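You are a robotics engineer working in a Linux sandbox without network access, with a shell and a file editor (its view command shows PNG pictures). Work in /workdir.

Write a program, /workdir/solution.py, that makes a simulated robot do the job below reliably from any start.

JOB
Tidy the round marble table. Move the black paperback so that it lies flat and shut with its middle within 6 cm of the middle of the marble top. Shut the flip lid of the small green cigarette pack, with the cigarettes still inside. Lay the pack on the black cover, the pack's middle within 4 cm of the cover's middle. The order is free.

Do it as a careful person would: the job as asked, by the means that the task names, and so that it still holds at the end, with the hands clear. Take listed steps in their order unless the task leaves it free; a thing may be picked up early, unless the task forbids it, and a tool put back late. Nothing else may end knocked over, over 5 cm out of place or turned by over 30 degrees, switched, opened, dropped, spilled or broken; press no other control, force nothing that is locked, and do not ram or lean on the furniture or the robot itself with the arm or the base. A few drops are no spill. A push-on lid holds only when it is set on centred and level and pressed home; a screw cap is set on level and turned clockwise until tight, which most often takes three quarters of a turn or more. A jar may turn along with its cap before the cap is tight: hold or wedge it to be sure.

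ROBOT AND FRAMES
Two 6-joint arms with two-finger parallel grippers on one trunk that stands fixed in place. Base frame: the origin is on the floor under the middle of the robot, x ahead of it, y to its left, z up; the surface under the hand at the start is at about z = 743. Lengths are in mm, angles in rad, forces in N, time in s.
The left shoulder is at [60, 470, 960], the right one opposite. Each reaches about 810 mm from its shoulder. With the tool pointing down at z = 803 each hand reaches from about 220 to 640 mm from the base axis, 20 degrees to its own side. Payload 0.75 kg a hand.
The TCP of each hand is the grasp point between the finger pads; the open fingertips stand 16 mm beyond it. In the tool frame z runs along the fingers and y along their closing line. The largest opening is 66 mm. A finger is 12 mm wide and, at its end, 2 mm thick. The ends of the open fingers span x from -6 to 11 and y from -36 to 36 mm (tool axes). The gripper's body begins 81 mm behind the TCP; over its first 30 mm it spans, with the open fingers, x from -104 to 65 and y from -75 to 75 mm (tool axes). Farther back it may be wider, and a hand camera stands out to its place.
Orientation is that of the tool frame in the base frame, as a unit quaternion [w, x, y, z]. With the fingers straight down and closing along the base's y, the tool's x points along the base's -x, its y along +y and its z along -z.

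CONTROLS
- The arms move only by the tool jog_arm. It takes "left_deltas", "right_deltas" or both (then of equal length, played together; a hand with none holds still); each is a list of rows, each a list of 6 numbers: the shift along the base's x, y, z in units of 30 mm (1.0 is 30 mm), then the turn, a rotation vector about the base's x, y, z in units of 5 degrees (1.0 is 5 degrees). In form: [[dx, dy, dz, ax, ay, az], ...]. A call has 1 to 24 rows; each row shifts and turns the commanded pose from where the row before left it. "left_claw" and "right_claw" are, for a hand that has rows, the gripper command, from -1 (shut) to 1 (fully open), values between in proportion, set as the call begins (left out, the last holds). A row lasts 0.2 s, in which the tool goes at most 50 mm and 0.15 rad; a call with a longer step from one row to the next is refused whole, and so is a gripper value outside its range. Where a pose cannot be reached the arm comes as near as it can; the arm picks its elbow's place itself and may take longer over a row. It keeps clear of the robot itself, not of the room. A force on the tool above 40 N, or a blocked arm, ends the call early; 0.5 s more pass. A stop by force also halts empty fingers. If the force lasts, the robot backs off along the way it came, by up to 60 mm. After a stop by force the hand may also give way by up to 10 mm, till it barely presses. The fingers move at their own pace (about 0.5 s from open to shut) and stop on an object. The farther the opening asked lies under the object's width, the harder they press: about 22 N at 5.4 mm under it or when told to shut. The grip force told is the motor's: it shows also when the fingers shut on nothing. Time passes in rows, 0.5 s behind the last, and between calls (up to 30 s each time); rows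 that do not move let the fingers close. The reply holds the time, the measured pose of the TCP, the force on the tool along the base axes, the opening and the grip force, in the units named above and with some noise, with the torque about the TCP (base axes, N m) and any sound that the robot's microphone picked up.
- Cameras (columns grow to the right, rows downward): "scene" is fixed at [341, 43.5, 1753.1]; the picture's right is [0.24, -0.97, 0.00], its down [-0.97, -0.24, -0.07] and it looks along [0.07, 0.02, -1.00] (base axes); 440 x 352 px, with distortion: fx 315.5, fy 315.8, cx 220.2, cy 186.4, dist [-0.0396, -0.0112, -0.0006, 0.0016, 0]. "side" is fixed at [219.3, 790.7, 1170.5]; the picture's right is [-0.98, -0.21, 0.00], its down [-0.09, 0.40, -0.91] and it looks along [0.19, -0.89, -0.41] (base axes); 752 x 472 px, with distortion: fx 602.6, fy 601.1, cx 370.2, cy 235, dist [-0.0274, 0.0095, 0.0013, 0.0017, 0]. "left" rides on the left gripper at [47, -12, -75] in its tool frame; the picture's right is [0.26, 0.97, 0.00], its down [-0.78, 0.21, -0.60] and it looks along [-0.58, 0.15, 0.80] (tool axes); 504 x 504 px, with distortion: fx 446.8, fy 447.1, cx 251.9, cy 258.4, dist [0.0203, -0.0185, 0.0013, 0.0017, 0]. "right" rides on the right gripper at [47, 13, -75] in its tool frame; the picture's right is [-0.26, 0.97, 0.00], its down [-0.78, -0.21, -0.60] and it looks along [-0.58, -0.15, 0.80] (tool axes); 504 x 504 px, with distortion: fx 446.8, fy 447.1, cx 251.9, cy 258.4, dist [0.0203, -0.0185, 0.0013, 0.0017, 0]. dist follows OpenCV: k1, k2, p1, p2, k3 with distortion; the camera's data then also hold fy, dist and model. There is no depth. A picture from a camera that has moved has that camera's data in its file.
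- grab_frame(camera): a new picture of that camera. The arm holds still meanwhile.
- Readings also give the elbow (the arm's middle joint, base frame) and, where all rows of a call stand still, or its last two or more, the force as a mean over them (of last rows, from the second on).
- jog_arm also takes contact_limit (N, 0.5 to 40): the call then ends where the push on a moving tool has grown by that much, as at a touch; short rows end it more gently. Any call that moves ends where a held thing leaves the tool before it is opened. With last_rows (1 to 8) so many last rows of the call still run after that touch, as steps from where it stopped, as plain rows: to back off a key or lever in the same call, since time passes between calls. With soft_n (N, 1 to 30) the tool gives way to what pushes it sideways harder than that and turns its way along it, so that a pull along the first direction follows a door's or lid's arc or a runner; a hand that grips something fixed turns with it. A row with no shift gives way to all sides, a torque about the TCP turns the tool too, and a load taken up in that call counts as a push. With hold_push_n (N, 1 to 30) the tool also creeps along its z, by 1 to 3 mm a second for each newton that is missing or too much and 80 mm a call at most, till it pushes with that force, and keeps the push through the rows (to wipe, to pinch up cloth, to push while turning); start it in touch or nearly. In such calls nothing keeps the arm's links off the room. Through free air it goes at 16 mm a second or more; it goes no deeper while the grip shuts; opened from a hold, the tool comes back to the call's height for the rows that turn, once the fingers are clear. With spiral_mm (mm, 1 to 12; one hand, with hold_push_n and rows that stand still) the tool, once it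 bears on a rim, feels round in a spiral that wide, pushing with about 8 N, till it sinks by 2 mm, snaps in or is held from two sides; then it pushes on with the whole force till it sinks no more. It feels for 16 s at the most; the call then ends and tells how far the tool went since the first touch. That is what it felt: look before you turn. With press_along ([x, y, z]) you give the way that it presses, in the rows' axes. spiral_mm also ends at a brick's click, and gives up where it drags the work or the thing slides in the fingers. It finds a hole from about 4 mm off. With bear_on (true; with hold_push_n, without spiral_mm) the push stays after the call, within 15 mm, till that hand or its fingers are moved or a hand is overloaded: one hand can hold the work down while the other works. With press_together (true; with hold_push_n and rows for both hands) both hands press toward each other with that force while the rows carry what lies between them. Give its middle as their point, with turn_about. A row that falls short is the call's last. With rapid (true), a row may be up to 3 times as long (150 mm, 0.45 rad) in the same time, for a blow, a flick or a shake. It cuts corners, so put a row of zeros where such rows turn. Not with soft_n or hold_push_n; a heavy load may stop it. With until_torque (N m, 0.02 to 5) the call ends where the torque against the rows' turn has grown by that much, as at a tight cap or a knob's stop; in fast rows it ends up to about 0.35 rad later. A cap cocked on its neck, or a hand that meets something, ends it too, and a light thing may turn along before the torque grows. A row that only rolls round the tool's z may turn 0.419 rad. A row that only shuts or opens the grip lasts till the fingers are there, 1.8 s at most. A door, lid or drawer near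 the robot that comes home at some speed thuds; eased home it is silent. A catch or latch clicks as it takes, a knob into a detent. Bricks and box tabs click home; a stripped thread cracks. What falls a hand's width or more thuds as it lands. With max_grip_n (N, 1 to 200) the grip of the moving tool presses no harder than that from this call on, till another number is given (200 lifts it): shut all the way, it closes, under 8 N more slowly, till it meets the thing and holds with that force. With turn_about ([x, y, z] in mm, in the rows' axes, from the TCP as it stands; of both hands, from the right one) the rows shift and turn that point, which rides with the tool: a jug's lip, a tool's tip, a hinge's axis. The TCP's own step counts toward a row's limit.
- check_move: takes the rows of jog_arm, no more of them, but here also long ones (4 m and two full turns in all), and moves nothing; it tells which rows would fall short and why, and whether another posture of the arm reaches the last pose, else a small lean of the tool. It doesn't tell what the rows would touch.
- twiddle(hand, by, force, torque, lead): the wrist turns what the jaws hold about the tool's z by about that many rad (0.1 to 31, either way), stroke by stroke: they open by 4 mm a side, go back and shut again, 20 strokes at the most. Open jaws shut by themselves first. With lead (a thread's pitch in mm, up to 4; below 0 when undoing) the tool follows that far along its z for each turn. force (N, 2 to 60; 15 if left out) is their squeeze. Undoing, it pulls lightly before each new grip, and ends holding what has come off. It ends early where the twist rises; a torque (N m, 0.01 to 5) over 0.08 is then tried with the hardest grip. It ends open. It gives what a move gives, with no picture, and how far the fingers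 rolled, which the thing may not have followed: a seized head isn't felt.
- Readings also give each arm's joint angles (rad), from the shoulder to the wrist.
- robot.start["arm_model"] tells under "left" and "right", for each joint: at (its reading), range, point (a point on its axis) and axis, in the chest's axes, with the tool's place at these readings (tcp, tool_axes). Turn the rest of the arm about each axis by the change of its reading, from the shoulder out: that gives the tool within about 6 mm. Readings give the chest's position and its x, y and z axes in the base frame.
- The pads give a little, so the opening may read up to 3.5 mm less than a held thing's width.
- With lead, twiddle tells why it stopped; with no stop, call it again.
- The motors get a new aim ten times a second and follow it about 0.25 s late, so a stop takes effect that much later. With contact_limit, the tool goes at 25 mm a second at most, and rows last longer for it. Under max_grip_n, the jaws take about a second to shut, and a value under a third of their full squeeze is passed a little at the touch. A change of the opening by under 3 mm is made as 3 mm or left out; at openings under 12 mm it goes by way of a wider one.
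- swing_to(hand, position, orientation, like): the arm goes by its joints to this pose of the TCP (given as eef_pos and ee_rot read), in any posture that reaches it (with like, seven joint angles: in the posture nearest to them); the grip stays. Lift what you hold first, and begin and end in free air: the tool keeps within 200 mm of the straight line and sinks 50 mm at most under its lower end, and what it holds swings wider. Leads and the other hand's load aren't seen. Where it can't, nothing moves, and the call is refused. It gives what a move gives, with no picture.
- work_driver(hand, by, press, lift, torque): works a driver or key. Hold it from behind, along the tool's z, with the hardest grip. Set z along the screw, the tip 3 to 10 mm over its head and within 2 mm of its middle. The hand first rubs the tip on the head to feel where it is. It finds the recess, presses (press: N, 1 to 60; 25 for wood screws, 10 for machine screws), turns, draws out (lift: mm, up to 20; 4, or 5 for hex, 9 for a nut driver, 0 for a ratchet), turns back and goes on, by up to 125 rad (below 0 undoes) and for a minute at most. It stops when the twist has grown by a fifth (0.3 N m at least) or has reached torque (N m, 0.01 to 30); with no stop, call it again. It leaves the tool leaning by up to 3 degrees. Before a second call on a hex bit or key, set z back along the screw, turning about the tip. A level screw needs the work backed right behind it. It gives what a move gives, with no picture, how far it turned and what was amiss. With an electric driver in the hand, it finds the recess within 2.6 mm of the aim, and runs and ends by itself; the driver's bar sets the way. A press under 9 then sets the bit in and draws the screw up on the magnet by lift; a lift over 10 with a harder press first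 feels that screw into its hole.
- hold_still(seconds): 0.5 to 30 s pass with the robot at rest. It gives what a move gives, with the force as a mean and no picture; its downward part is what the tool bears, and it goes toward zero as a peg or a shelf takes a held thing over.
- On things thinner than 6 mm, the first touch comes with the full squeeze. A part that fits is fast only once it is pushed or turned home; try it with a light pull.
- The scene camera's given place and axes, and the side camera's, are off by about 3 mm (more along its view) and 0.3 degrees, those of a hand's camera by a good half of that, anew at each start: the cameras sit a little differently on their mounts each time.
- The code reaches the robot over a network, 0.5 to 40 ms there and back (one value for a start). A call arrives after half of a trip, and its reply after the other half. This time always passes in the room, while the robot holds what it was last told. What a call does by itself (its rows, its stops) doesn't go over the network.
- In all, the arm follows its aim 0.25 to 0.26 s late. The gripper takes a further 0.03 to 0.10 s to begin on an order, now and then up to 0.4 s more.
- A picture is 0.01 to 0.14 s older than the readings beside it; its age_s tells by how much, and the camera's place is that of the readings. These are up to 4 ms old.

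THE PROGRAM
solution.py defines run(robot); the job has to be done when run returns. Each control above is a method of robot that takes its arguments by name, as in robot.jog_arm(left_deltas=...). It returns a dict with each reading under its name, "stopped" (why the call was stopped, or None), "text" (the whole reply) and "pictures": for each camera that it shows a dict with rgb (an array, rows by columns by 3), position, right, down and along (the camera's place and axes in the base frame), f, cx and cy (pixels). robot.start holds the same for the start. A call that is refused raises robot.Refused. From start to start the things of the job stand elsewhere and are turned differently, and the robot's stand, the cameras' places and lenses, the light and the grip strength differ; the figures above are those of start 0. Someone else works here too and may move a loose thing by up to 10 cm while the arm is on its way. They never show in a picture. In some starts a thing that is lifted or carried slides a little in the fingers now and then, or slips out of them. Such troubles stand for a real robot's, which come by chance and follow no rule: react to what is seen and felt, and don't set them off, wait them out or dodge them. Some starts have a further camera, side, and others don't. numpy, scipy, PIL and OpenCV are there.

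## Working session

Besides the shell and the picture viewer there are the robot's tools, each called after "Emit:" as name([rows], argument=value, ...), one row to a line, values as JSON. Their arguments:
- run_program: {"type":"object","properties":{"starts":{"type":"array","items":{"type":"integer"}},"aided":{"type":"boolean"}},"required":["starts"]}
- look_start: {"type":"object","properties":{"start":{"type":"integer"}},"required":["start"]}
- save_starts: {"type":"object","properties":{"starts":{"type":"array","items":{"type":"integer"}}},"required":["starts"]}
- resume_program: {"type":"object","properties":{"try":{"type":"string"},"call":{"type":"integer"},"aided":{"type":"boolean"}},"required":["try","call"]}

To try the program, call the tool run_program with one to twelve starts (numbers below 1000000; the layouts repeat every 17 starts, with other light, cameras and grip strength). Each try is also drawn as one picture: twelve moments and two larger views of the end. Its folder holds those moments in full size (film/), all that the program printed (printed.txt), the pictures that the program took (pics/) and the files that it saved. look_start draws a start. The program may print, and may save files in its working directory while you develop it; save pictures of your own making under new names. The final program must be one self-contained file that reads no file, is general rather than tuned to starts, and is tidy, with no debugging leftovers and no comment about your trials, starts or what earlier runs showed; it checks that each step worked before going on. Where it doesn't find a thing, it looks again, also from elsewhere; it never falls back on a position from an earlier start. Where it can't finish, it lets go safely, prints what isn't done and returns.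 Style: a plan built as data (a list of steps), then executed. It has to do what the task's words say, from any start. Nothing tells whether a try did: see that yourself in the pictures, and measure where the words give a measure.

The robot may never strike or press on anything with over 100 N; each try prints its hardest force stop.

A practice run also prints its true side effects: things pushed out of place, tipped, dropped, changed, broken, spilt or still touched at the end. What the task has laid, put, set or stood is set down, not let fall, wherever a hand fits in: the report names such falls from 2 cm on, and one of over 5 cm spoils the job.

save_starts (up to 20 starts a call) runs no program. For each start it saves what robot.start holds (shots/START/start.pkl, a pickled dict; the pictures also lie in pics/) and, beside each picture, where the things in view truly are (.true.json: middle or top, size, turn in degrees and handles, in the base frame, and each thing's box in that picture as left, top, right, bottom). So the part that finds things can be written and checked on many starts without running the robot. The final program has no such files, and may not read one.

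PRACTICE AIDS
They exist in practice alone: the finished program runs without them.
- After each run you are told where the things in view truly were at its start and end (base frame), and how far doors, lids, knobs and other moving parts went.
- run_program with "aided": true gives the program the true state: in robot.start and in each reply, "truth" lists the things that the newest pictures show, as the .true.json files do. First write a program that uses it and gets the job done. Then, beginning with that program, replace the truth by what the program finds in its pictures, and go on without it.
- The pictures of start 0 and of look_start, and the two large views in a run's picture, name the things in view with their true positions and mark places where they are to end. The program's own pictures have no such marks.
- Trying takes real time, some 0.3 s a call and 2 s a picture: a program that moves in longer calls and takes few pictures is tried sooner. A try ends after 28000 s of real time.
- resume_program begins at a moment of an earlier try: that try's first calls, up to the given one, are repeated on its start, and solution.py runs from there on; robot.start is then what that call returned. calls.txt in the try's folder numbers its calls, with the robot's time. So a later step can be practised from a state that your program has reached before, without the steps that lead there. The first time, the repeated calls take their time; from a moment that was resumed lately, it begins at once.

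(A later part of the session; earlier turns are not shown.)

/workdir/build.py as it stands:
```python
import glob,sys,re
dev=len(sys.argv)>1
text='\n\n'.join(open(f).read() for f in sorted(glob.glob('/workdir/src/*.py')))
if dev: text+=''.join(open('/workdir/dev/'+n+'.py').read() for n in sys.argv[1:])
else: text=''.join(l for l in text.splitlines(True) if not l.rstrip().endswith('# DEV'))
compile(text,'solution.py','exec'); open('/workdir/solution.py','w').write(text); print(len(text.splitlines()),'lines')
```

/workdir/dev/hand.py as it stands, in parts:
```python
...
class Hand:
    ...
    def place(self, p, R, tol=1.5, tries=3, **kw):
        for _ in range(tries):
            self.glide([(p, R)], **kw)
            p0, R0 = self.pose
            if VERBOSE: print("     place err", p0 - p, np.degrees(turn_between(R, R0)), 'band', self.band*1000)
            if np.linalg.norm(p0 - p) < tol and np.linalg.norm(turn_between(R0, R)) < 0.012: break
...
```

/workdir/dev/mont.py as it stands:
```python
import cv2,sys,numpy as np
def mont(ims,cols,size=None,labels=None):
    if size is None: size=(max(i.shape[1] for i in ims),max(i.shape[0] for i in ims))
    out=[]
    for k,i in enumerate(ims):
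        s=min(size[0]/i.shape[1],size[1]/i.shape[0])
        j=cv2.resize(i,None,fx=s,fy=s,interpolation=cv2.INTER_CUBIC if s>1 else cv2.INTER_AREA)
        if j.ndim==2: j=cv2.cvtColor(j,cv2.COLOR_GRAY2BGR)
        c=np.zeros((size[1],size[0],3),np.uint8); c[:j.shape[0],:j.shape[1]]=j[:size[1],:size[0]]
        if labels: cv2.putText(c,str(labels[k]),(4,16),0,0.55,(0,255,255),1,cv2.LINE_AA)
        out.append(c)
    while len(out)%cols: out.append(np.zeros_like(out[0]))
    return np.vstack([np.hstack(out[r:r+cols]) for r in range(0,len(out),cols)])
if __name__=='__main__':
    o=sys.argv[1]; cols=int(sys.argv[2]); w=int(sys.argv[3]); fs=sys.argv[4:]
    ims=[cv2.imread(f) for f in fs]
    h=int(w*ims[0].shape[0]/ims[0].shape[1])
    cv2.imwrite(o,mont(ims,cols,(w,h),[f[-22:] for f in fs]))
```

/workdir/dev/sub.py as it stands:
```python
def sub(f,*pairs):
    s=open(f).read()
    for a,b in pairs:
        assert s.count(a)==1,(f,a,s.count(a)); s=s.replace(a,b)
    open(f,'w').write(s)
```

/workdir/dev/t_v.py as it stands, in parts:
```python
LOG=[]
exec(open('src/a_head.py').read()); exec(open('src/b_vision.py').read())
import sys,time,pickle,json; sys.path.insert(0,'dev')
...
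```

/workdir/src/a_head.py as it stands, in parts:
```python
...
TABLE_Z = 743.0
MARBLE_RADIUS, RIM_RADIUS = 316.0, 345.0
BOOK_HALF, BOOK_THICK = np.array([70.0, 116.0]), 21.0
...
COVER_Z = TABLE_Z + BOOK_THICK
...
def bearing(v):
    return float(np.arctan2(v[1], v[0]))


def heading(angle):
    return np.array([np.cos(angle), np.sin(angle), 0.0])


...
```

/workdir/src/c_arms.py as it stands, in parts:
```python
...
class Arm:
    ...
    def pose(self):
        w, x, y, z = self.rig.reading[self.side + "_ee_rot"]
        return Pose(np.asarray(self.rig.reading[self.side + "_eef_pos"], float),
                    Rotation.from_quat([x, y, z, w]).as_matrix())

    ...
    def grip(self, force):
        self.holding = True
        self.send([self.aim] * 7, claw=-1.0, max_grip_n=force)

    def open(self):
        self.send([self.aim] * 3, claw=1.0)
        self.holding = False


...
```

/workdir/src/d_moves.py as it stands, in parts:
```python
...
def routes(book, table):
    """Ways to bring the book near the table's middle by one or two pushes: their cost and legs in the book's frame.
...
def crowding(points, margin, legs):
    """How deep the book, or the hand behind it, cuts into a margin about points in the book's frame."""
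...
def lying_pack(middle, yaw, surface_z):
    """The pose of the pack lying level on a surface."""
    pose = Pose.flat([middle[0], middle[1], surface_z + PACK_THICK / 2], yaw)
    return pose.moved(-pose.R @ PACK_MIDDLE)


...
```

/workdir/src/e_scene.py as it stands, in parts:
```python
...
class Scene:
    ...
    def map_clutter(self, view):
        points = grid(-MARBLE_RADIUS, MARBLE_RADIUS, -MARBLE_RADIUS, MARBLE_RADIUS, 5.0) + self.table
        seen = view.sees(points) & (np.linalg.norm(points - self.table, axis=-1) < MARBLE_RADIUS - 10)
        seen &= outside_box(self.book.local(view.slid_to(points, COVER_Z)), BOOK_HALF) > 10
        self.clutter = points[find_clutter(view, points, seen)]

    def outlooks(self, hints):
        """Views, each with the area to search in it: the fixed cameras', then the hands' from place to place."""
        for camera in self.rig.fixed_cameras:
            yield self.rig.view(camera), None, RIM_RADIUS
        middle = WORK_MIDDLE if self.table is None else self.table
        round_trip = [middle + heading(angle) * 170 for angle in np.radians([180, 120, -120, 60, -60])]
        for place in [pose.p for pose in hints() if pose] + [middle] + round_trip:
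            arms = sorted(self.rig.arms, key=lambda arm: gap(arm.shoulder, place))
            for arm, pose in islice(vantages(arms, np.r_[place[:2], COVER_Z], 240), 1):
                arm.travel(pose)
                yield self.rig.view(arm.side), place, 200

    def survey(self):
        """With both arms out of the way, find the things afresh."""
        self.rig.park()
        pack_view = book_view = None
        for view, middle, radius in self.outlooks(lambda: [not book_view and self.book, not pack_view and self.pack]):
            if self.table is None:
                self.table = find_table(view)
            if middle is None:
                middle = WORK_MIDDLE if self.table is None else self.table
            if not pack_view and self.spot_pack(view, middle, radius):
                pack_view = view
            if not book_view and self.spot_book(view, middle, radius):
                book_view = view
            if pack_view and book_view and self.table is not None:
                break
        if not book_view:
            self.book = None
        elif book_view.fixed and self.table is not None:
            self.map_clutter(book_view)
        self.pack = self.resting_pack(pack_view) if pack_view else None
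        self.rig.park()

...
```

```bash
cd /workdir && cat src/f_job.py; cat dev/wrap.py; ls dev runs
```

```text
# ---------------------------------------------------------------- the job

GRIP_FORCE = 12.0
BOOK_NEAR_ENOUGH, PACK_NEAR_ENOUGH = 42.0, 26.0


class Job:
    """The checks and actions that the plan is made of."""

    def __init__(self, robot):
        self.rig = Rig(robot)
        self.scene = Scene(self.rig)
        self.push = self.arm = self.grip = self.target = None
        self.failed_grips = []

    def book_is_centred(self):
        scene = self.scene
        return scene.book is not None and scene.table is not None and gap(scene.book.p, scene.table) < BOOK_NEAR_ENOUGH

    def lid_is_shut(self):
        return self.scene.pack is not None and self.scene.lid_shut

    def pack_is_on_cover(self):
        scene = self.scene
        return bool(scene.pack and scene.book) and gap(scene.pack_middle, scene.book.p) < PACK_NEAR_ENOUGH

    def book_can_be_pushed(self):
        return self.scene.book is not None and self.scene.table is not None and self.next_push() is not None

    def pack_is_found(self):
        return self.scene.pack is not None

    def pack_can_be_laid(self):
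        return self.scene.book is not None and self.lid_is_shut()

    def next_push(self):
        """The first push of the best route that keeps clear of the pack and that the arms can make, or None."""
        scene, book = self.scene, self.scene.book
        clutter, pack = book.local(scene.clutter), np.zeros((0, 3))
        if scene.pack and not scene.over_book(scene.pack_middle):
            pack = book.local(scene.pack.at(grid(-4, PACK_LENGTH + 12, -27, 27, 9.0).reshape(-1, 3)))
        ranked = sorted(((cost + 1.5 * crowding(clutter, 18, legs) + 0.5 * crowding(pack, 45, legs), legs)
                         for cost, legs in routes(book, scene.table) if crowding(pack, 35, legs) < 3),
                        key=lambda route: route[0])
        for cost, legs in ranked:
            shifts = [book.R[:, :2] @ leg for leg in legs]
            pushes = [best_push(self.rig.arms, book.moved(sum(shifts[:i])), shift) for i, shift in enumerate(shifts)]
            if all(pushes):
                note("route", round(cost), legs, [(p.arm.side, round(p.ease, 2), round(p.merit, 2)) for p in pushes])  # DEV
                return pushes[0]
        return None

    def check_book(self, expected, *more_cameras):
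        if self.scene.track_book(*more_cameras) and has_moved(expected, self.scene.book):
            raise Setback("the book is not where it should be")

    def reach_behind_book(self):
        push = self.push = self.next_push()
        push.arm.travel(push.start.moved(UP * 50))
        self.check_book(push.book, push.arm.side)
        push.arm.descend(push.start)
        self.check_book(push.book)

    def push_book(self):
        """Push in strokes, each aimed anew from where the book is seen."""
        scene, push, arm = self.scene, self.push, self.push.arm
        tips, goal = push.touch, push.book.p + push.shift
        for _ in range(int(np.linalg.norm(push.shift) / 60) + 3):
            rest = goal - scene.book.p
            ahead = rest @ push.normal
            if ahead < 5:
                break
            aside = rest - push.normal * ahead
            aside *= min(1.0, 0.25 * ahead / (np.linalg.norm(aside) + 1e-9))
            stroke = (push.normal * ahead + aside) * min(1.0, 60 / ahead)
            tips = tips + stroke
            arm.glide(push.tool(tips), speed=45)
            scene.book = scene.book.moved(stroke)
            if scene.pack and scene.over_book(scene.pack_middle + stroke):
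                scene.pack = scene.pack.moved(stroke)
            self.check_book(Pose(scene.book.p, push.book.R))
            note("stroke", stroke, "tips", arm.pose.at(TIPS) - tips, "book", scene.book.p, np.degrees(scene.book.yaw))  # DEV
        arm.glide(arm.pose.moved(-push.normal * 14), speed=50)

    def choose_grip(self, targets):
        """Choose the hand, the grip and the pack's next pose. targets(arm, grip) gives costs and poses."""
        options = []
        for arm in self.rig.arms:
            for rank, grip in enumerate(GRIPS):
                grasp = self.scene.pack @ grip
                ease = arm.ease(grasp, drawn_back(short_of(grasp, 50)))
                for cost, target in targets(arm, grip) if ease > LEAST_EASE else ():
                    least = min(ease, arm.ease(target @ grip, (target @ grip).moved(UP * 20)))
                    if least > LEAST_EASE:
                        cost += 0.5 * rank + 150 * max(0.0, 0.27 - least) + 8 * self.failed_grips.count(grip)
                        cost += 6 * abs(wrap(target.yaw - self.scene.pack.yaw))
                        options.append((cost, arm, grip, target))
        if not options:
            raise Setback("no hand can reach the pack and take it where it has to go")
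        _, self.arm, self.grip, self.target = min(options, key=lambda option: option[0])
        note("grip", self.arm.side, GRIPS.index(self.grip), "cost", round(_), "target", self.target.at(PACK_MIDDLE))  # DEV

    def choose_grip_for_lid(self):
        self.choose_grip(lambda arm, grip: [(0.0, rolling(self.scene.pack)[-1])])

    def choose_grip_for_carrying(self):
        self.choose_grip(lambda arm, grip: self.places_on_cover(arm, grip) + self.places_to_regrip())

    def places_on_cover(self, arm, grip):
        book = self.scene.book
        outward = arm.outward(book.p)
        yaw = outward - bearing(-grip.R[:, 0])
        return [(short, lying_pack(book.p - heading(outward) * short, yaw, COVER_Z)) for short in (0, 7, 14)]

    def places_to_regrip(self):
        """Free places on the marble where the pack lies handy for the arm that is nearest to the book."""
        scene, places = self.scene, []
        arm = min(self.rig.arms, key=lambda arm: gap(arm.shoulder, scene.book.p))
        for point in (grid(-280, 280, -280, 280, 56.0) + scene.table).reshape(-1, 3):
            room = min(outside_box(scene.book.local(point), BOOK_HALF), RIM_RADIUS - gap(point, scene.table),
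                       np.linalg.norm(scene.clutter - point, axis=1).min(initial=np.inf))
            if room > 70 and 420 < gap(point, arm.shoulder) < 620:
                places += [(100 + 0.1 * gap(point, scene.pack_middle), lying_pack(point, arm.outward(point) + flip, TABLE_Z))
                           for flip in (0, np.pi)]
        return places

    def take_pack(self):
        scene, arm, planned = self.scene, self.arm, self.scene.pack
        self.failed_grips.append(self.grip)
        arm.travel(short_of(planned @ self.grip, 50))
        if not scene.spot_pack(self.rig.view(arm.side), scene.pack_middle, 60) or has_moved(planned, scene.pack):
            raise Setback("the hand's camera does not show the pack where it lay")
        arm.descend(scene.pack @ self.grip)
        arm.grip(GRIP_FORCE)
        note("gripped", arm.width, "off", (scene.pack @ self.grip).local(arm.pose.p))  # DEV
        self.check_hold()
        self.failed_grips.pop()
        self.grip = scene.pack.inverse() @ arm.pose

    def check_hold(self):
        if abs(self.arm.width - PACK_WIDTH + 1) > 5:
            raise Setback("the pack is not between the fingers")

    def move_pack(self, *poses, **options):
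        self.arm.glide(*(pose @ self.grip for pose in poses), **options)
        self.scene.pack = self.arm.pose @ self.grip.inverse()
        self.check_hold()

    def roll_lid_shut(self):
        if not self.scene.lid_shut:
            self.move_pack(*rolling(self.scene.pack), speed=15, learn=False)

    def carry_pack(self):
        scene, target = self.scene, self.target
        start, book = scene.pack, scene.book
        self.check_book(book)
        self.move_pack(at_carrying_height(start), speed=45)
        self.move_pack(at_carrying_height(target), speed=70)
        if scene.track_book() and has_moved(book, scene.book):
            places = (place for _, place in self.places_on_cover(self.arm, self.grip))
            target = next((place for place in places if self.arm.ease(place @ self.grip) > LEAST_EASE), start)
            self.move_pack(at_carrying_height(target), speed=70)
        self.move_pack(target.moved(UP * 4), speed=30)
        self.arm.bear_down()
        note("down", self.arm.pose.p - (target @ self.grip).p)  # DEV

    def let_go(self):
        self.arm.open()
        self.arm.rise()

    def close_looks(self):
        """Views of the pack from the hands, from one side after another. Each tells anew whether the lid is shut."""
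        scene = self.scene
        for arm, pose in vantages(sorted(self.rig.arms, key=lambda arm: arm is not self.arm), scene.pack_middle, 125):
            arm.travel(pose)
            view = self.rig.view(arm.side)
            if scene.spot_pack(view, scene.pack_middle, 130):
                scene.lid_shut = shows_shut_lid(view, scene.pack)
                yield view

    def look_at_pack(self):
        if not any(self.close_looks()):
            raise Setback("the hands' cameras do not show the pack")

    def check_lid(self):
        if not any(self.scene.lid_shut for _ in islice(self.close_looks(), 3)):
            raise Setback("the pack does not show with its lid shut")

    def make_safe(self):
        """Set down whatever a hand holds, and lift the hands clear."""
        for arm in self.rig.arms:
            if arm.holding:
                if arm.width > 10:
                    with suppress(Setback):
                        arm.bear_down()
                arm.open()
            arm.rise()


@dataclass(frozen=True)
class Step:
    goal: str
    is_done: Callable
    is_ready: Callable
    tries: int
    actions: tuple


PLAN = [
    Step("the lid of the pack is shut", Job.lid_is_shut, Job.pack_is_found, tries=6, actions=(
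        Job.look_at_pack, Job.choose_grip_for_lid, Job.take_pack, Job.roll_lid_shut, Job.let_go, Job.check_lid)),
    Step("the black paperback lies in the middle of the marble", Job.book_is_centred, Job.book_can_be_pushed, tries=8,
         actions=(Job.reach_behind_book, Job.push_book)),
    Step("the pack lies in the middle of the black cover", Job.pack_is_on_cover, Job.pack_can_be_laid, tries=8, actions=(
        Job.check_lid, Job.choose_grip_for_carrying, Job.take_pack, Job.carry_pack, Job.let_go, Job.check_lid)),
]


def execute(plan, job, troubles):
    """Look, take the first step that is due and can be taken, and look again, until none is left."""
    taken = []
    for _ in range(sum(step.tries for step in plan) + 3):
        try:
            job.make_safe()
            job.scene.survey()
            note("survey", job.scene.table, job.scene.book and (job.scene.book.p, np.degrees(job.scene.book.yaw).round()), job.scene.pack and (job.scene.pack_middle, np.degrees(job.scene.pack.yaw).round()), "clutter", len(job.scene.clutter))  # DEV
            step = next((step for step in plan if taken.count(step) < step.tries
                         and not step.is_done(job) and step.is_ready(job)), None)
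            if step is None:
                return
            taken.append(step)
            for action in step.actions:
                note(">", action.__name__)  # DEV
                action(job)
        except troubles as trouble:
            print(f"Setback: {trouble}")
    with suppress(*troubles):
        job.make_safe()


def run(robot):
    job = Job(robot)
    execute(PLAN, job, (Setback, robot.Refused))
    for step in PLAN:
        print(("Done: " if step.is_done(job) else "NOT done: ") + step.goal)


# ================= development wrapper
import pickle, time
np.set_printoptions(precision=1, suppress=True, linewidth=220)
STATE = dict(clock=0.0, truth={}, log=[], read=None, calls=0)
def note(*a):
    line = ' '.join(str(round(float(x), 2) if isinstance(x, (float, np.floating)) else x) for x in a)
    for junk in ('array', 'np.float64', '(', ')'): line = line.replace(junk, '')
    open('notes.txt', 'a').write(f"[{STATE['clock']:4.0f} #{STATE['calls']}] " + ' '.join(line.split()) + '\n')
JOINTS = []
real_print = print
def print(*a):
    real_print(*[str(x)[:110] for x in a]); note('PRINT', *a)
class Spy:
    def __init__(s, robot):
        s.r = robot; s.start = robot.start; s.Refused = robot.Refused; s.keep(robot.start); s.said = None
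    def keep(s, rep):
        t = rep.get('truth', [])
        for x in t if isinstance(t, list) else t['things']: STATE['truth'][x['name']] = x
        if 'left_eef_pos' in rep:
            STATE['read'] = {k: v for k, v in rep.items() if k not in ('pictures', 'text', 'truth', 'arm_model')}; STATE['clock'] = rep['clock']
        return rep
    def tell(s):
        T = STATE['truth']
        if T:
            k, l, b = (T.get(n, {}) for n in ('cigarette pack', 'cigarette pack lid', 'black paperback book'))
            now = f"pack {k.get('centre')} y{k.get('yaw')} t{k.get('tilt')} lid {l.get('now')} book {b.get('centre')} y{b.get('yaw')} white {T.get('white paperback book', {}).get('centre')}"
            if now != s.said: note('        TRUTH', now); s.said = now
    def jog_arm(s, **kw):
        rep = s.keep(s.r.jog_arm(**kw)); STATE['calls'] += 1
        h = 'left' if 'left_deltas' in kw else 'right'
        F = np.linalg.norm(rep[h + '_force'])
        if F > 30 or rep['stopped'] or TRACE: note('      jog', h, len(kw[h + '_deltas']), np.array(rep[h + '_eef_pos']), 'F', round(F), 'w', rep[h + '_width'], rep['stopped'] or '')
        extra = [l for l in rep['text'].split('\n') if any(w in l.lower() for w in ('sound', 'short', 'heard', 'reach'))]
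        if extra: note('      TEXT', extra)
        s.tell(); return rep
    def grab_frame(s, camera):
        rep = s.keep(s.r.grab_frame(camera=camera)); STATE['calls'] += 1
        STATE['log'].append(dict(tag=str(STATE['calls']), cam=camera, pic=rep['pictures'][camera], truth=dict(STATE['truth']), read=STATE['read']))
        note('  view', camera); s.tell(); return rep
TRACE = False
plain_run = run
def prepare(robot): pass
def run(robot):
    spy = Spy(robot)
    try:
        prepare(spy); plain_run(spy)
    finally: pickle.dump(STATE['log'], open('log.pkl', 'wb')); pickle.dump(JOINTS, open('joints.pkl', 'wb'))
dev:
base.py
crops.py
e1.py
e2.py
e3.py
e4.py
e5.py
hand.py
kin.py
load.py
mont.py
rect.npy
rect.py
show.py
showlog.py
sub.py
summ.py
t_id.py
t_j.py
t_k.py
t_lid.py
t_mc.py
t_p.py
t_pack.py
t_top.py
t_v.py
t_v2.py
vis.py
wrap.py

runs:
002_start0
003_start0
003_start1
004_start4
005_start3
006_start13
007_start0
008_start1
008_start13
008_start16
009_start10
009_start2
009_start3
009_start5
009_start6
009_start7
009_start8
009_start9
```

```bash
cd /workdir && cat dev/load.py dev/sub.py dev/show.py dev/t_mc.py dev/t_v2.py
```

```text
import sys,time,pickle,json,glob; sys.path.insert(0,'/workdir/dev')
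LOG=[]; JOINTS=[]
QUIET=False
def note(*a):
    LOG.append(a)
    if not QUIET: print(*a)
for f in sorted(glob.glob('/workdir/src/*.py')): exec(compile(open(f).read(),f,'exec'))
from summ import things
from mont import mont
np.set_printoptions(precision=1, suppress=True, linewidth=200)
class Fake:
    def __init__(s,start): s.start=start; s.pics=start['pictures']
    def grab_frame(s,camera): return dict(pictures=s.pics)
def fake(s): return Fake(pickle.load(open(f'/workdir/shots/{s}/start.pkl','rb')))
def masked(v):
    im=(255*(v.rgb[...,::-1]/255.)**.7).astype(np.uint8).copy()
    cv2.drawContours(im,cv2.findContours((v.clear<.5).astype(np.uint8),cv2.RETR_LIST,cv2.CHAIN_APPROX_NONE)[0],-1,(0,0,255),1)
    return im
def outline(im,v,pose,pat,col=(0,255,0)):
    x0,x1,y0,y1=pat.bounds
    cv2.polylines(im,[np.round(v.project(pose.at([[x0,y0,0],[x1,y0,0],[x1,y1,0],[x0,y1,0]]))[0]).astype(np.int32)],True,col,1)
def sub(f,*pairs):
    s=open(f).read()
    for a,b in pairs:
        assert s.count(a)==1,(f,a,s.count(a)); s=s.replace(a,b)
    open(f,'w').write(s)
exec(open('dev/load.py').read())
run=sys.argv[1]; tags=sys.argv[2:]
L=pickle.load(open(glob.glob(f'runs/{run}*')[0]+'/log.pkl','rb')); r=Rig(fake(0)); ims=[];lab=[]
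for l in L:
    if l['tag'] in tags or l['cam'] in tags:
        r.reading=l['read'] or r.reading; r.robot.pics={l['cam']:l['pic']}
        ims.append(masked(r.view(l['cam']))); lab.append(l['tag']+' '+l['cam'])
n=min(len(ims),4); cv2.imwrite('view/a.png',mont(ims,n,(400,400),lab))
exec(open('dev/load.py').read()); QUIET=True
rng=np.random.default_rng(int(sys.argv[1])); res={}
rig=fake(0)
def box(P,h): return P.at(grid(-h[0],h[0],-h[1],h[1],5.0).reshape(-1,3))
for n in range(int(sys.argv[2])):
    sh=np.array([(0,0,0),(0,71,0),(-35,35,0),(35,35,0)][n%4],float)
    j=Job(rig); sc=j.scene; sc.table=np.array([572,13,743.])+sh
    book=Pose.flat(np.array([451,223,764.])+sh,np.radians(-46)); white=Pose.flat(np.array([729,175,743.])+sh,np.radians(22)); pm=np.array([357,-46,743.])+sh; py=np.radians(135)
    d=heading(rng.uniform(0,7))*rng.uniform(40,100); dy=np.radians(rng.uniform(-20,20)); what=['book','pack','white'][n//4%3]
    if what=='book': book=Pose.flat(book.p+d,book.yaw+dy)
    if what=='white': white=Pose.flat(white.p+d,white.yaw+dy)
    if what=='pack': pm=pm+d; py+=dy
    W=box(white,(71,109))
    if gap(book.p,sc.table)>265 or gap(white.p,sc.table)>265 or gap(pm,sc.table)>290 or outside_box(book.local(W),BOOK_HALF).min()<5: continue
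    sc.book=book; sc.clutter=W; sc.pack=pitched(lying_pack(pm,py,TABLE_Z),-OPEN_TILT); seq=''
    try:
      for k in range(8):
        st=next((s for s in PLAN if not s.is_done(j) and s.is_ready(j)),None)
        if st is None: break
        i=PLAN.index(st)
        if i==0: j.choose_grip_for_lid(); sc.pack=lying_pack(j.target.at(PACK_MIDDLE),j.target.yaw,TABLE_Z); sc.lid_shut=True; seq+='S'+j.arm.side[0]
        if i==1:
            p=j.next_push(); seq+='B'+p.arm.side[0]+('x' if abs(wrap(p.yaw-bearing(p.normal)))>1 else '')
            if sc.over_book(sc.pack_middle): sc.pack=sc.pack.moved(p.shift)
            sc.book=sc.book.moved(p.shift)
        if i==2: j.choose_grip_for_carrying(); sc.pack=j.target; seq+='L'+j.arm.side[0]
    except Setback as e: seq+='!'
    ok=all(s.is_done(j) for s in PLAN); pen=outside_box(sc.book.local(W),BOOK_HALF).min()
    res.setdefault((what,seq,ok),[]).append(pen)
    if not ok: print('FAIL',what,sh,d,round(np.degrees(dy)),seq,round(gap(sc.book.p,sc.table)))
for k,v in sorted(res.items()): print(k,len(v),'least clearance',round(min(v)))
exec(open('dev/load.py').read()); QUIET=True
prof=[]
for s in list(range(20,40))+[3,13,14,15]:
    rig=Rig(fake(s)); T=things(s); c=np.array(T['round marble top']['top'],float); o=f"{s} {rig.fixed_cameras[1:]}"
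    b=np.array(T['black paperback book']['centre'],float); k=np.array(T['cigarette pack']['centre'],float) if 'cigarette pack' in T else c+[-213,-61,16]
    for cam in rig.fixed_cameras:
        v=rig.view(cam); t=find_table(v); sco=LOG[-1][1]
        ring=np.array([[c+heading(a)*330 for a in np.arange(0,6.28,.05)]]); o+=f" |{cam[:2]} vis {v.sees(ring).mean():.1f} t {sco:.3f} {None if t is None else (t-c)[:2].astype(int)}"
        P,m=locate(v,PACK_FRONT,None,c+24*UP,345,.85,3,.1,.6); e=gap(P.at([38,0,-10]),k) if P else -1; o+=f" p {m:.2f}/{e:.0f}"
        P,m=locate(v,BOOK_COVER,None,c+21*UP,345,.68,.3,.003,.4); e=gap(P.p,b) if P else -1; o+=f" b {m:.2f}/{e:.0f}"
        if cam=='scene' and sco>.08:
            rgb=blur(v.rgb,.8); red=np.clip((rgb[...,0]-rgb[...,1])/(rgb.sum(-1)+15),0,.15).astype(np.float32)
            pts=np.array([[t+heading(a)*r for a in np.arange(0,6.28,.05)] for r in range(300,364,4)]); w=v.sees(pts); prof.append((v.sample(pts,red)*w).sum(1)/w.sum(1))
    print(o)
print(list(range(300,364,4))); print(np.mean(prof,0)*100)
```

View /workdir/start0/pics/000_scene.png

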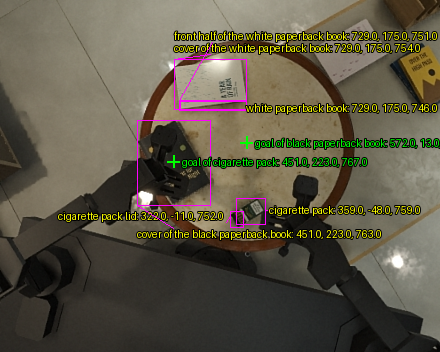

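```bash
cd /workdir && cat > /tmp/ed.py <<'EOF'
exec(open('dev/sub.py').read())
sub('src/a_head.py',("316.0, 345.0","316.0, 348.0"))
sub('src/f_job.py',
('''        ranked = sorted(((cost + 1.5 * crowding(clutter, 18, legs) + 0.5 * crowding(pack, 45, legs), legs)
                         for cost, legs in routes(book, scene.table) if crowding(pack, 35, legs) < 3),
                        key=lambda route: route[0])
        for cost, legs in ranked:
''','''        options = []
        for cost, legs in routes(book, scene.table):
            near_clutter = crowding(clutter, 18, legs)
            if len(pack) == 0 or (near_clutter < 14 and crowding(pack, 35, legs) < 3):
                options.append((cost + 1.5 * near_clutter + 0.5 * crowding(pack, 45, legs), legs))
        for cost, legs in sorted(options, key=lambda option: option[0]):
'''),
('''        """The first push of the best route that keeps clear of the pack and that the arms can make, or None."""''',
 '''        """The first push of the best route that the arms can make, or None while the pack is in the way."""'''),
('''        yaw = outward - bearing(-grip.R[:, 0])
        return [(short, lying_pack(book.p - heading(outward) * short, yaw, COVER_Z)) for short in (0, 7, 14)]
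''','''        yaw = outward - bearing(-grip.R[:, 0])
        return [(short + 20 * abs(aside), lying_pack(book.p - heading(outward) * short, yaw + aside, COVER_Z))
                for aside in (0.0, 0.7, -0.7) for short in (0, 7, 14)]
'''))
EOF
python3 /tmp/ed.py && time python3 dev/t_mc.py 1 240
```

```text
('book', 'SlBlBlLl', True) 14 least clearance 6
('book', 'SlBlLl', True) 6 least clearance 15
('book', 'SlBlxBlLl', True) 3 least clearance 22
('book', 'SlLlBlBl', True) 4 least clearance 17
('book', 'SlLlBlxBl', True) 1 least clearance 20
('book', 'SrBlBlLl', True) 6 least clearance 7
('book', 'SrLlBl', True) 1 least clearance 11
('pack', 'SlBlBlLl', True) 14 least clearance 5
('pack', 'SlLlBlBl', True) 34 least clearance 20
('pack', 'SrBlBlLl', True) 16 least clearance 5
('pack', 'SrBlBlLr', True) 1 least clearance 20
('pack', 'SrBlBlLrLl', True) 1 least clearance 20
('pack', 'SrLlBlBl', True) 8 least clearance 20
('white', 'SlBlBlLl', True) 13 least clearance 7
('white', 'SlLlBlBl', True) 13 least clearance -54
('white', 'SlLlBlBlBl', True) 1 least clearance 18
('white', 'SrBlBlLl', True) 5 least clearance 21
('white', 'SrLlBlBl', True) 4 least clearance -22
real	1m43.518s
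user	1m42.415s
sys	0m0.142s
```

```bash
cd /workdir && cat > /tmp/ed.py <<'EOF'
exec(open('dev/sub.py').read())
sub('src/e_scene.py',
('''    def outlooks(self, hints):
        """Views, each with the area to search in it: the fixed cameras', then the hands' from place to place."""
        for camera in self.rig.fixed_cameras:
            yield self.rig.view(camera), None, RIM_RADIUS
''','''    def outlooks(self, overview, hints):
        """Views, each with the area to search in it: the fixed cameras', then the hands' from place to place."""
        yield overview, None, RIM_RADIUS
        for camera in self.rig.fixed_cameras[1:]:
            yield self.rig.view(camera), None, RIM_RADIUS
'''),
('''        pack_view = book_view = None
        for view, middle, radius in self.outlooks(lambda: [not book_view and self.book, not pack_view and self.pack]):
''','''        overview, pack_view, book_view = self.rig.view("scene"), None, None

        def hints():
            return [pose for pose, view in ((self.book, book_view), (self.pack, pack_view)) if pose and not view]

        for view, middle, radius in self.outlooks(overview, hints):
'''),
("[pose.p for pose in hints() if pose]","[pose.p for pose in hints()]"),
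('''        elif book_view.fixed and self.table is not None:
            self.map_clutter(book_view)
''','''        elif self.table is not None:
            self.map_clutter(overview)
'''))
EOF
python3 /tmp/ed.py && time python3 dev/t_v2.py; python3 build.py wrap
```

```text
20 ['side'] |sc vis 0.7 t 0.081 [-3 -4] p 0.87/4 b 0.83/5 |si vis 0.9 t 0.081 [ 3 -2] p 0.57/109 b 0.88/3
21 ['side'] |sc vis 0.8 t 0.098 [ 3 -3] p 0.87/6 b 0.79/6 |si vis 1.0 t 0.108 [-1 -7] p 0.56/538 b 0.85/6
22 ['side'] |sc vis 0.7 t 0.078 [-1 -2] p 0.89/3 b 0.83/3 |si vis 1.0 t 0.080 [-3  4] p 0.56/435 b 0.86/1
23 ['side'] |sc vis 0.6 t 0.065 [ 1 -2] p 0.87/4 b 0.84/4 |si vis 0.9 t 0.093 [3 0] p 0.66/126 b 0.87/4
24 ['side'] |sc vis 0.5 t 0.064 [-2  0] p 0.83/0 b 0.80/2 |si vis 1.0 t 0.100 [-8 -4] p 0.56/380 b 0.87/6
25 ['side'] |sc vis 0.9 t 0.088 [-5  2] p 0.88/2 b 0.55/4 |si vis 1.0 t 0.082 [-3 -4] p 0.52/390 b 0.88/6
26 ['side'] |sc vis 0.7 t 0.054 [-11   8] p 0.91/7 b 0.47/60 |si vis 1.0 t 0.097 [-1 -6] p 0.57/374 b 0.86/4
27 ['side'] |sc vis 0.9 t 0.100 [-7 -2] p 0.84/6 b 0.44/5 |si vis 1.0 t 0.103 [ 1 10] p 0.55/382 b 0.87/4
28 ['side'] |sc vis 0.7 t 0.081 [-3 -3] p 0.87/3 b 0.83/2 |si vis 1.0 t 0.067 [ 1 -5] p 0.57/387 b 0.78/4
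29 ['side'] |sc vis 0.5 t 0.053 [-1 -8] p 0.93/11 b 0.62/13 |si vis 1.0 t 0.085 [-1 -2] p 0.54/388 b 0.84/2
30 ['side'] |sc vis 0.5 t 0.056 [-11  -2] p 0.92/9 b 0.56/7 |si vis 1.0 t 0.079 [1 2] p 0.53/249 b 0.85/2
31 ['side'] |sc vis 0.8 t 0.098 [-1  0] p 0.86/4 b 0.84/2 |si vis 0.9 t 0.107 [-5  0] p 0.90/5 b 0.87/3
32 ['side'] |sc vis 0.6 t 0.064 [-3  6] p 0.90/3 b 0.54/2 |si vis 0.9 t 0.084 [3 6] p 0.53/382 b 0.84/5
33 ['side'] |sc vis 0.7 t 0.074 [-6  0] p 0.86/4 b 0.85/3 |si vis 1.0 t 0.101 [4 4] p 0.88/3 b 0.88/3
34 ['side'] |sc vis 0.5 t 0.050 [-9  2] p 0.92/7 b 0.58/6 |si vis 0.8 t 0.079 [-13   2] p 0.93/9 b 0.87/10
35 ['side'] |sc vis 0.7 t 0.066 [-9 -6] p 0.89/9 b 0.58/10 |si vis 1.0 t 0.094 [ 3 -2] p 0.90/6 b 0.82/6
36 ['side'] |sc vis 0.6 t 0.060 [-1 -1] p 0.91/4 b 0.65/4 |si vis 1.0 t 0.087 [ 5 -3] p 0.53/389 b 0.85/6
37 ['side'] |sc vis 0.8 t 0.102 [ 7 -4] p 0.60/4 b 0.83/10 |si vis 1.0 t 0.088 [ 5 -8] p 0.55/491 b 0.85/8
38 ['side'] |sc vis 0.6 t 0.052 [-1 -1] p 0.93/2 b 0.64/6 |si vis 1.0 t 0.059 [ 3 -1] p 0.62/539 b 0.80/4
39 ['side'] |sc vis 0.7 t 0.056 [-5 10] p 0.86/9 b 0.63/10 |si vis 0.9 t 0.097 [1 0] p 0.88/4 b 0.84/4
3 ['side'] |sc vis 0.5 t 0.048 [ 1 -4] p 0.87/6 b 0.67/7 |si vis 1.0 t 0.092 [7 2] p 0.89/7 b 0.87/9
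13 ['side'] |sc vis 0.4 t 0.037 [-9  2] p 0.92/7 b 0.53/6 |si vis 0.6 t 0.051 [5 0] p 0.76/41 b 0.83/2
14 ['side'] |sc vis 0.6 t 0.077 [-9 -2] p 0.92/7 b 0.55/6 |si vis 1.0 t 0.094 [-1 -8] p 0.60/134 b 0.87/4
15 ['side'] |sc vis 0.4 t 0.043 [-1 -2] p 0.92/5 b 0.71/5 |si vis 1.0 t 0.082 [  3 -10] p 0.52/172 b 0.82/8
[300, 304, 308, 312, 316, 320, 324, 328, 332, 336, 340, 344, 348, 352, 356, 360]
[ 1.6  1.6  1.9  3.3  7.8 12.3 13.3 13.4 13.6 13.8 13.9 13.5  9.3  3.4  1.   0.7]
1103 lines
real	3m3.058s
user	2m58.600s
sys	0m2.520s
```

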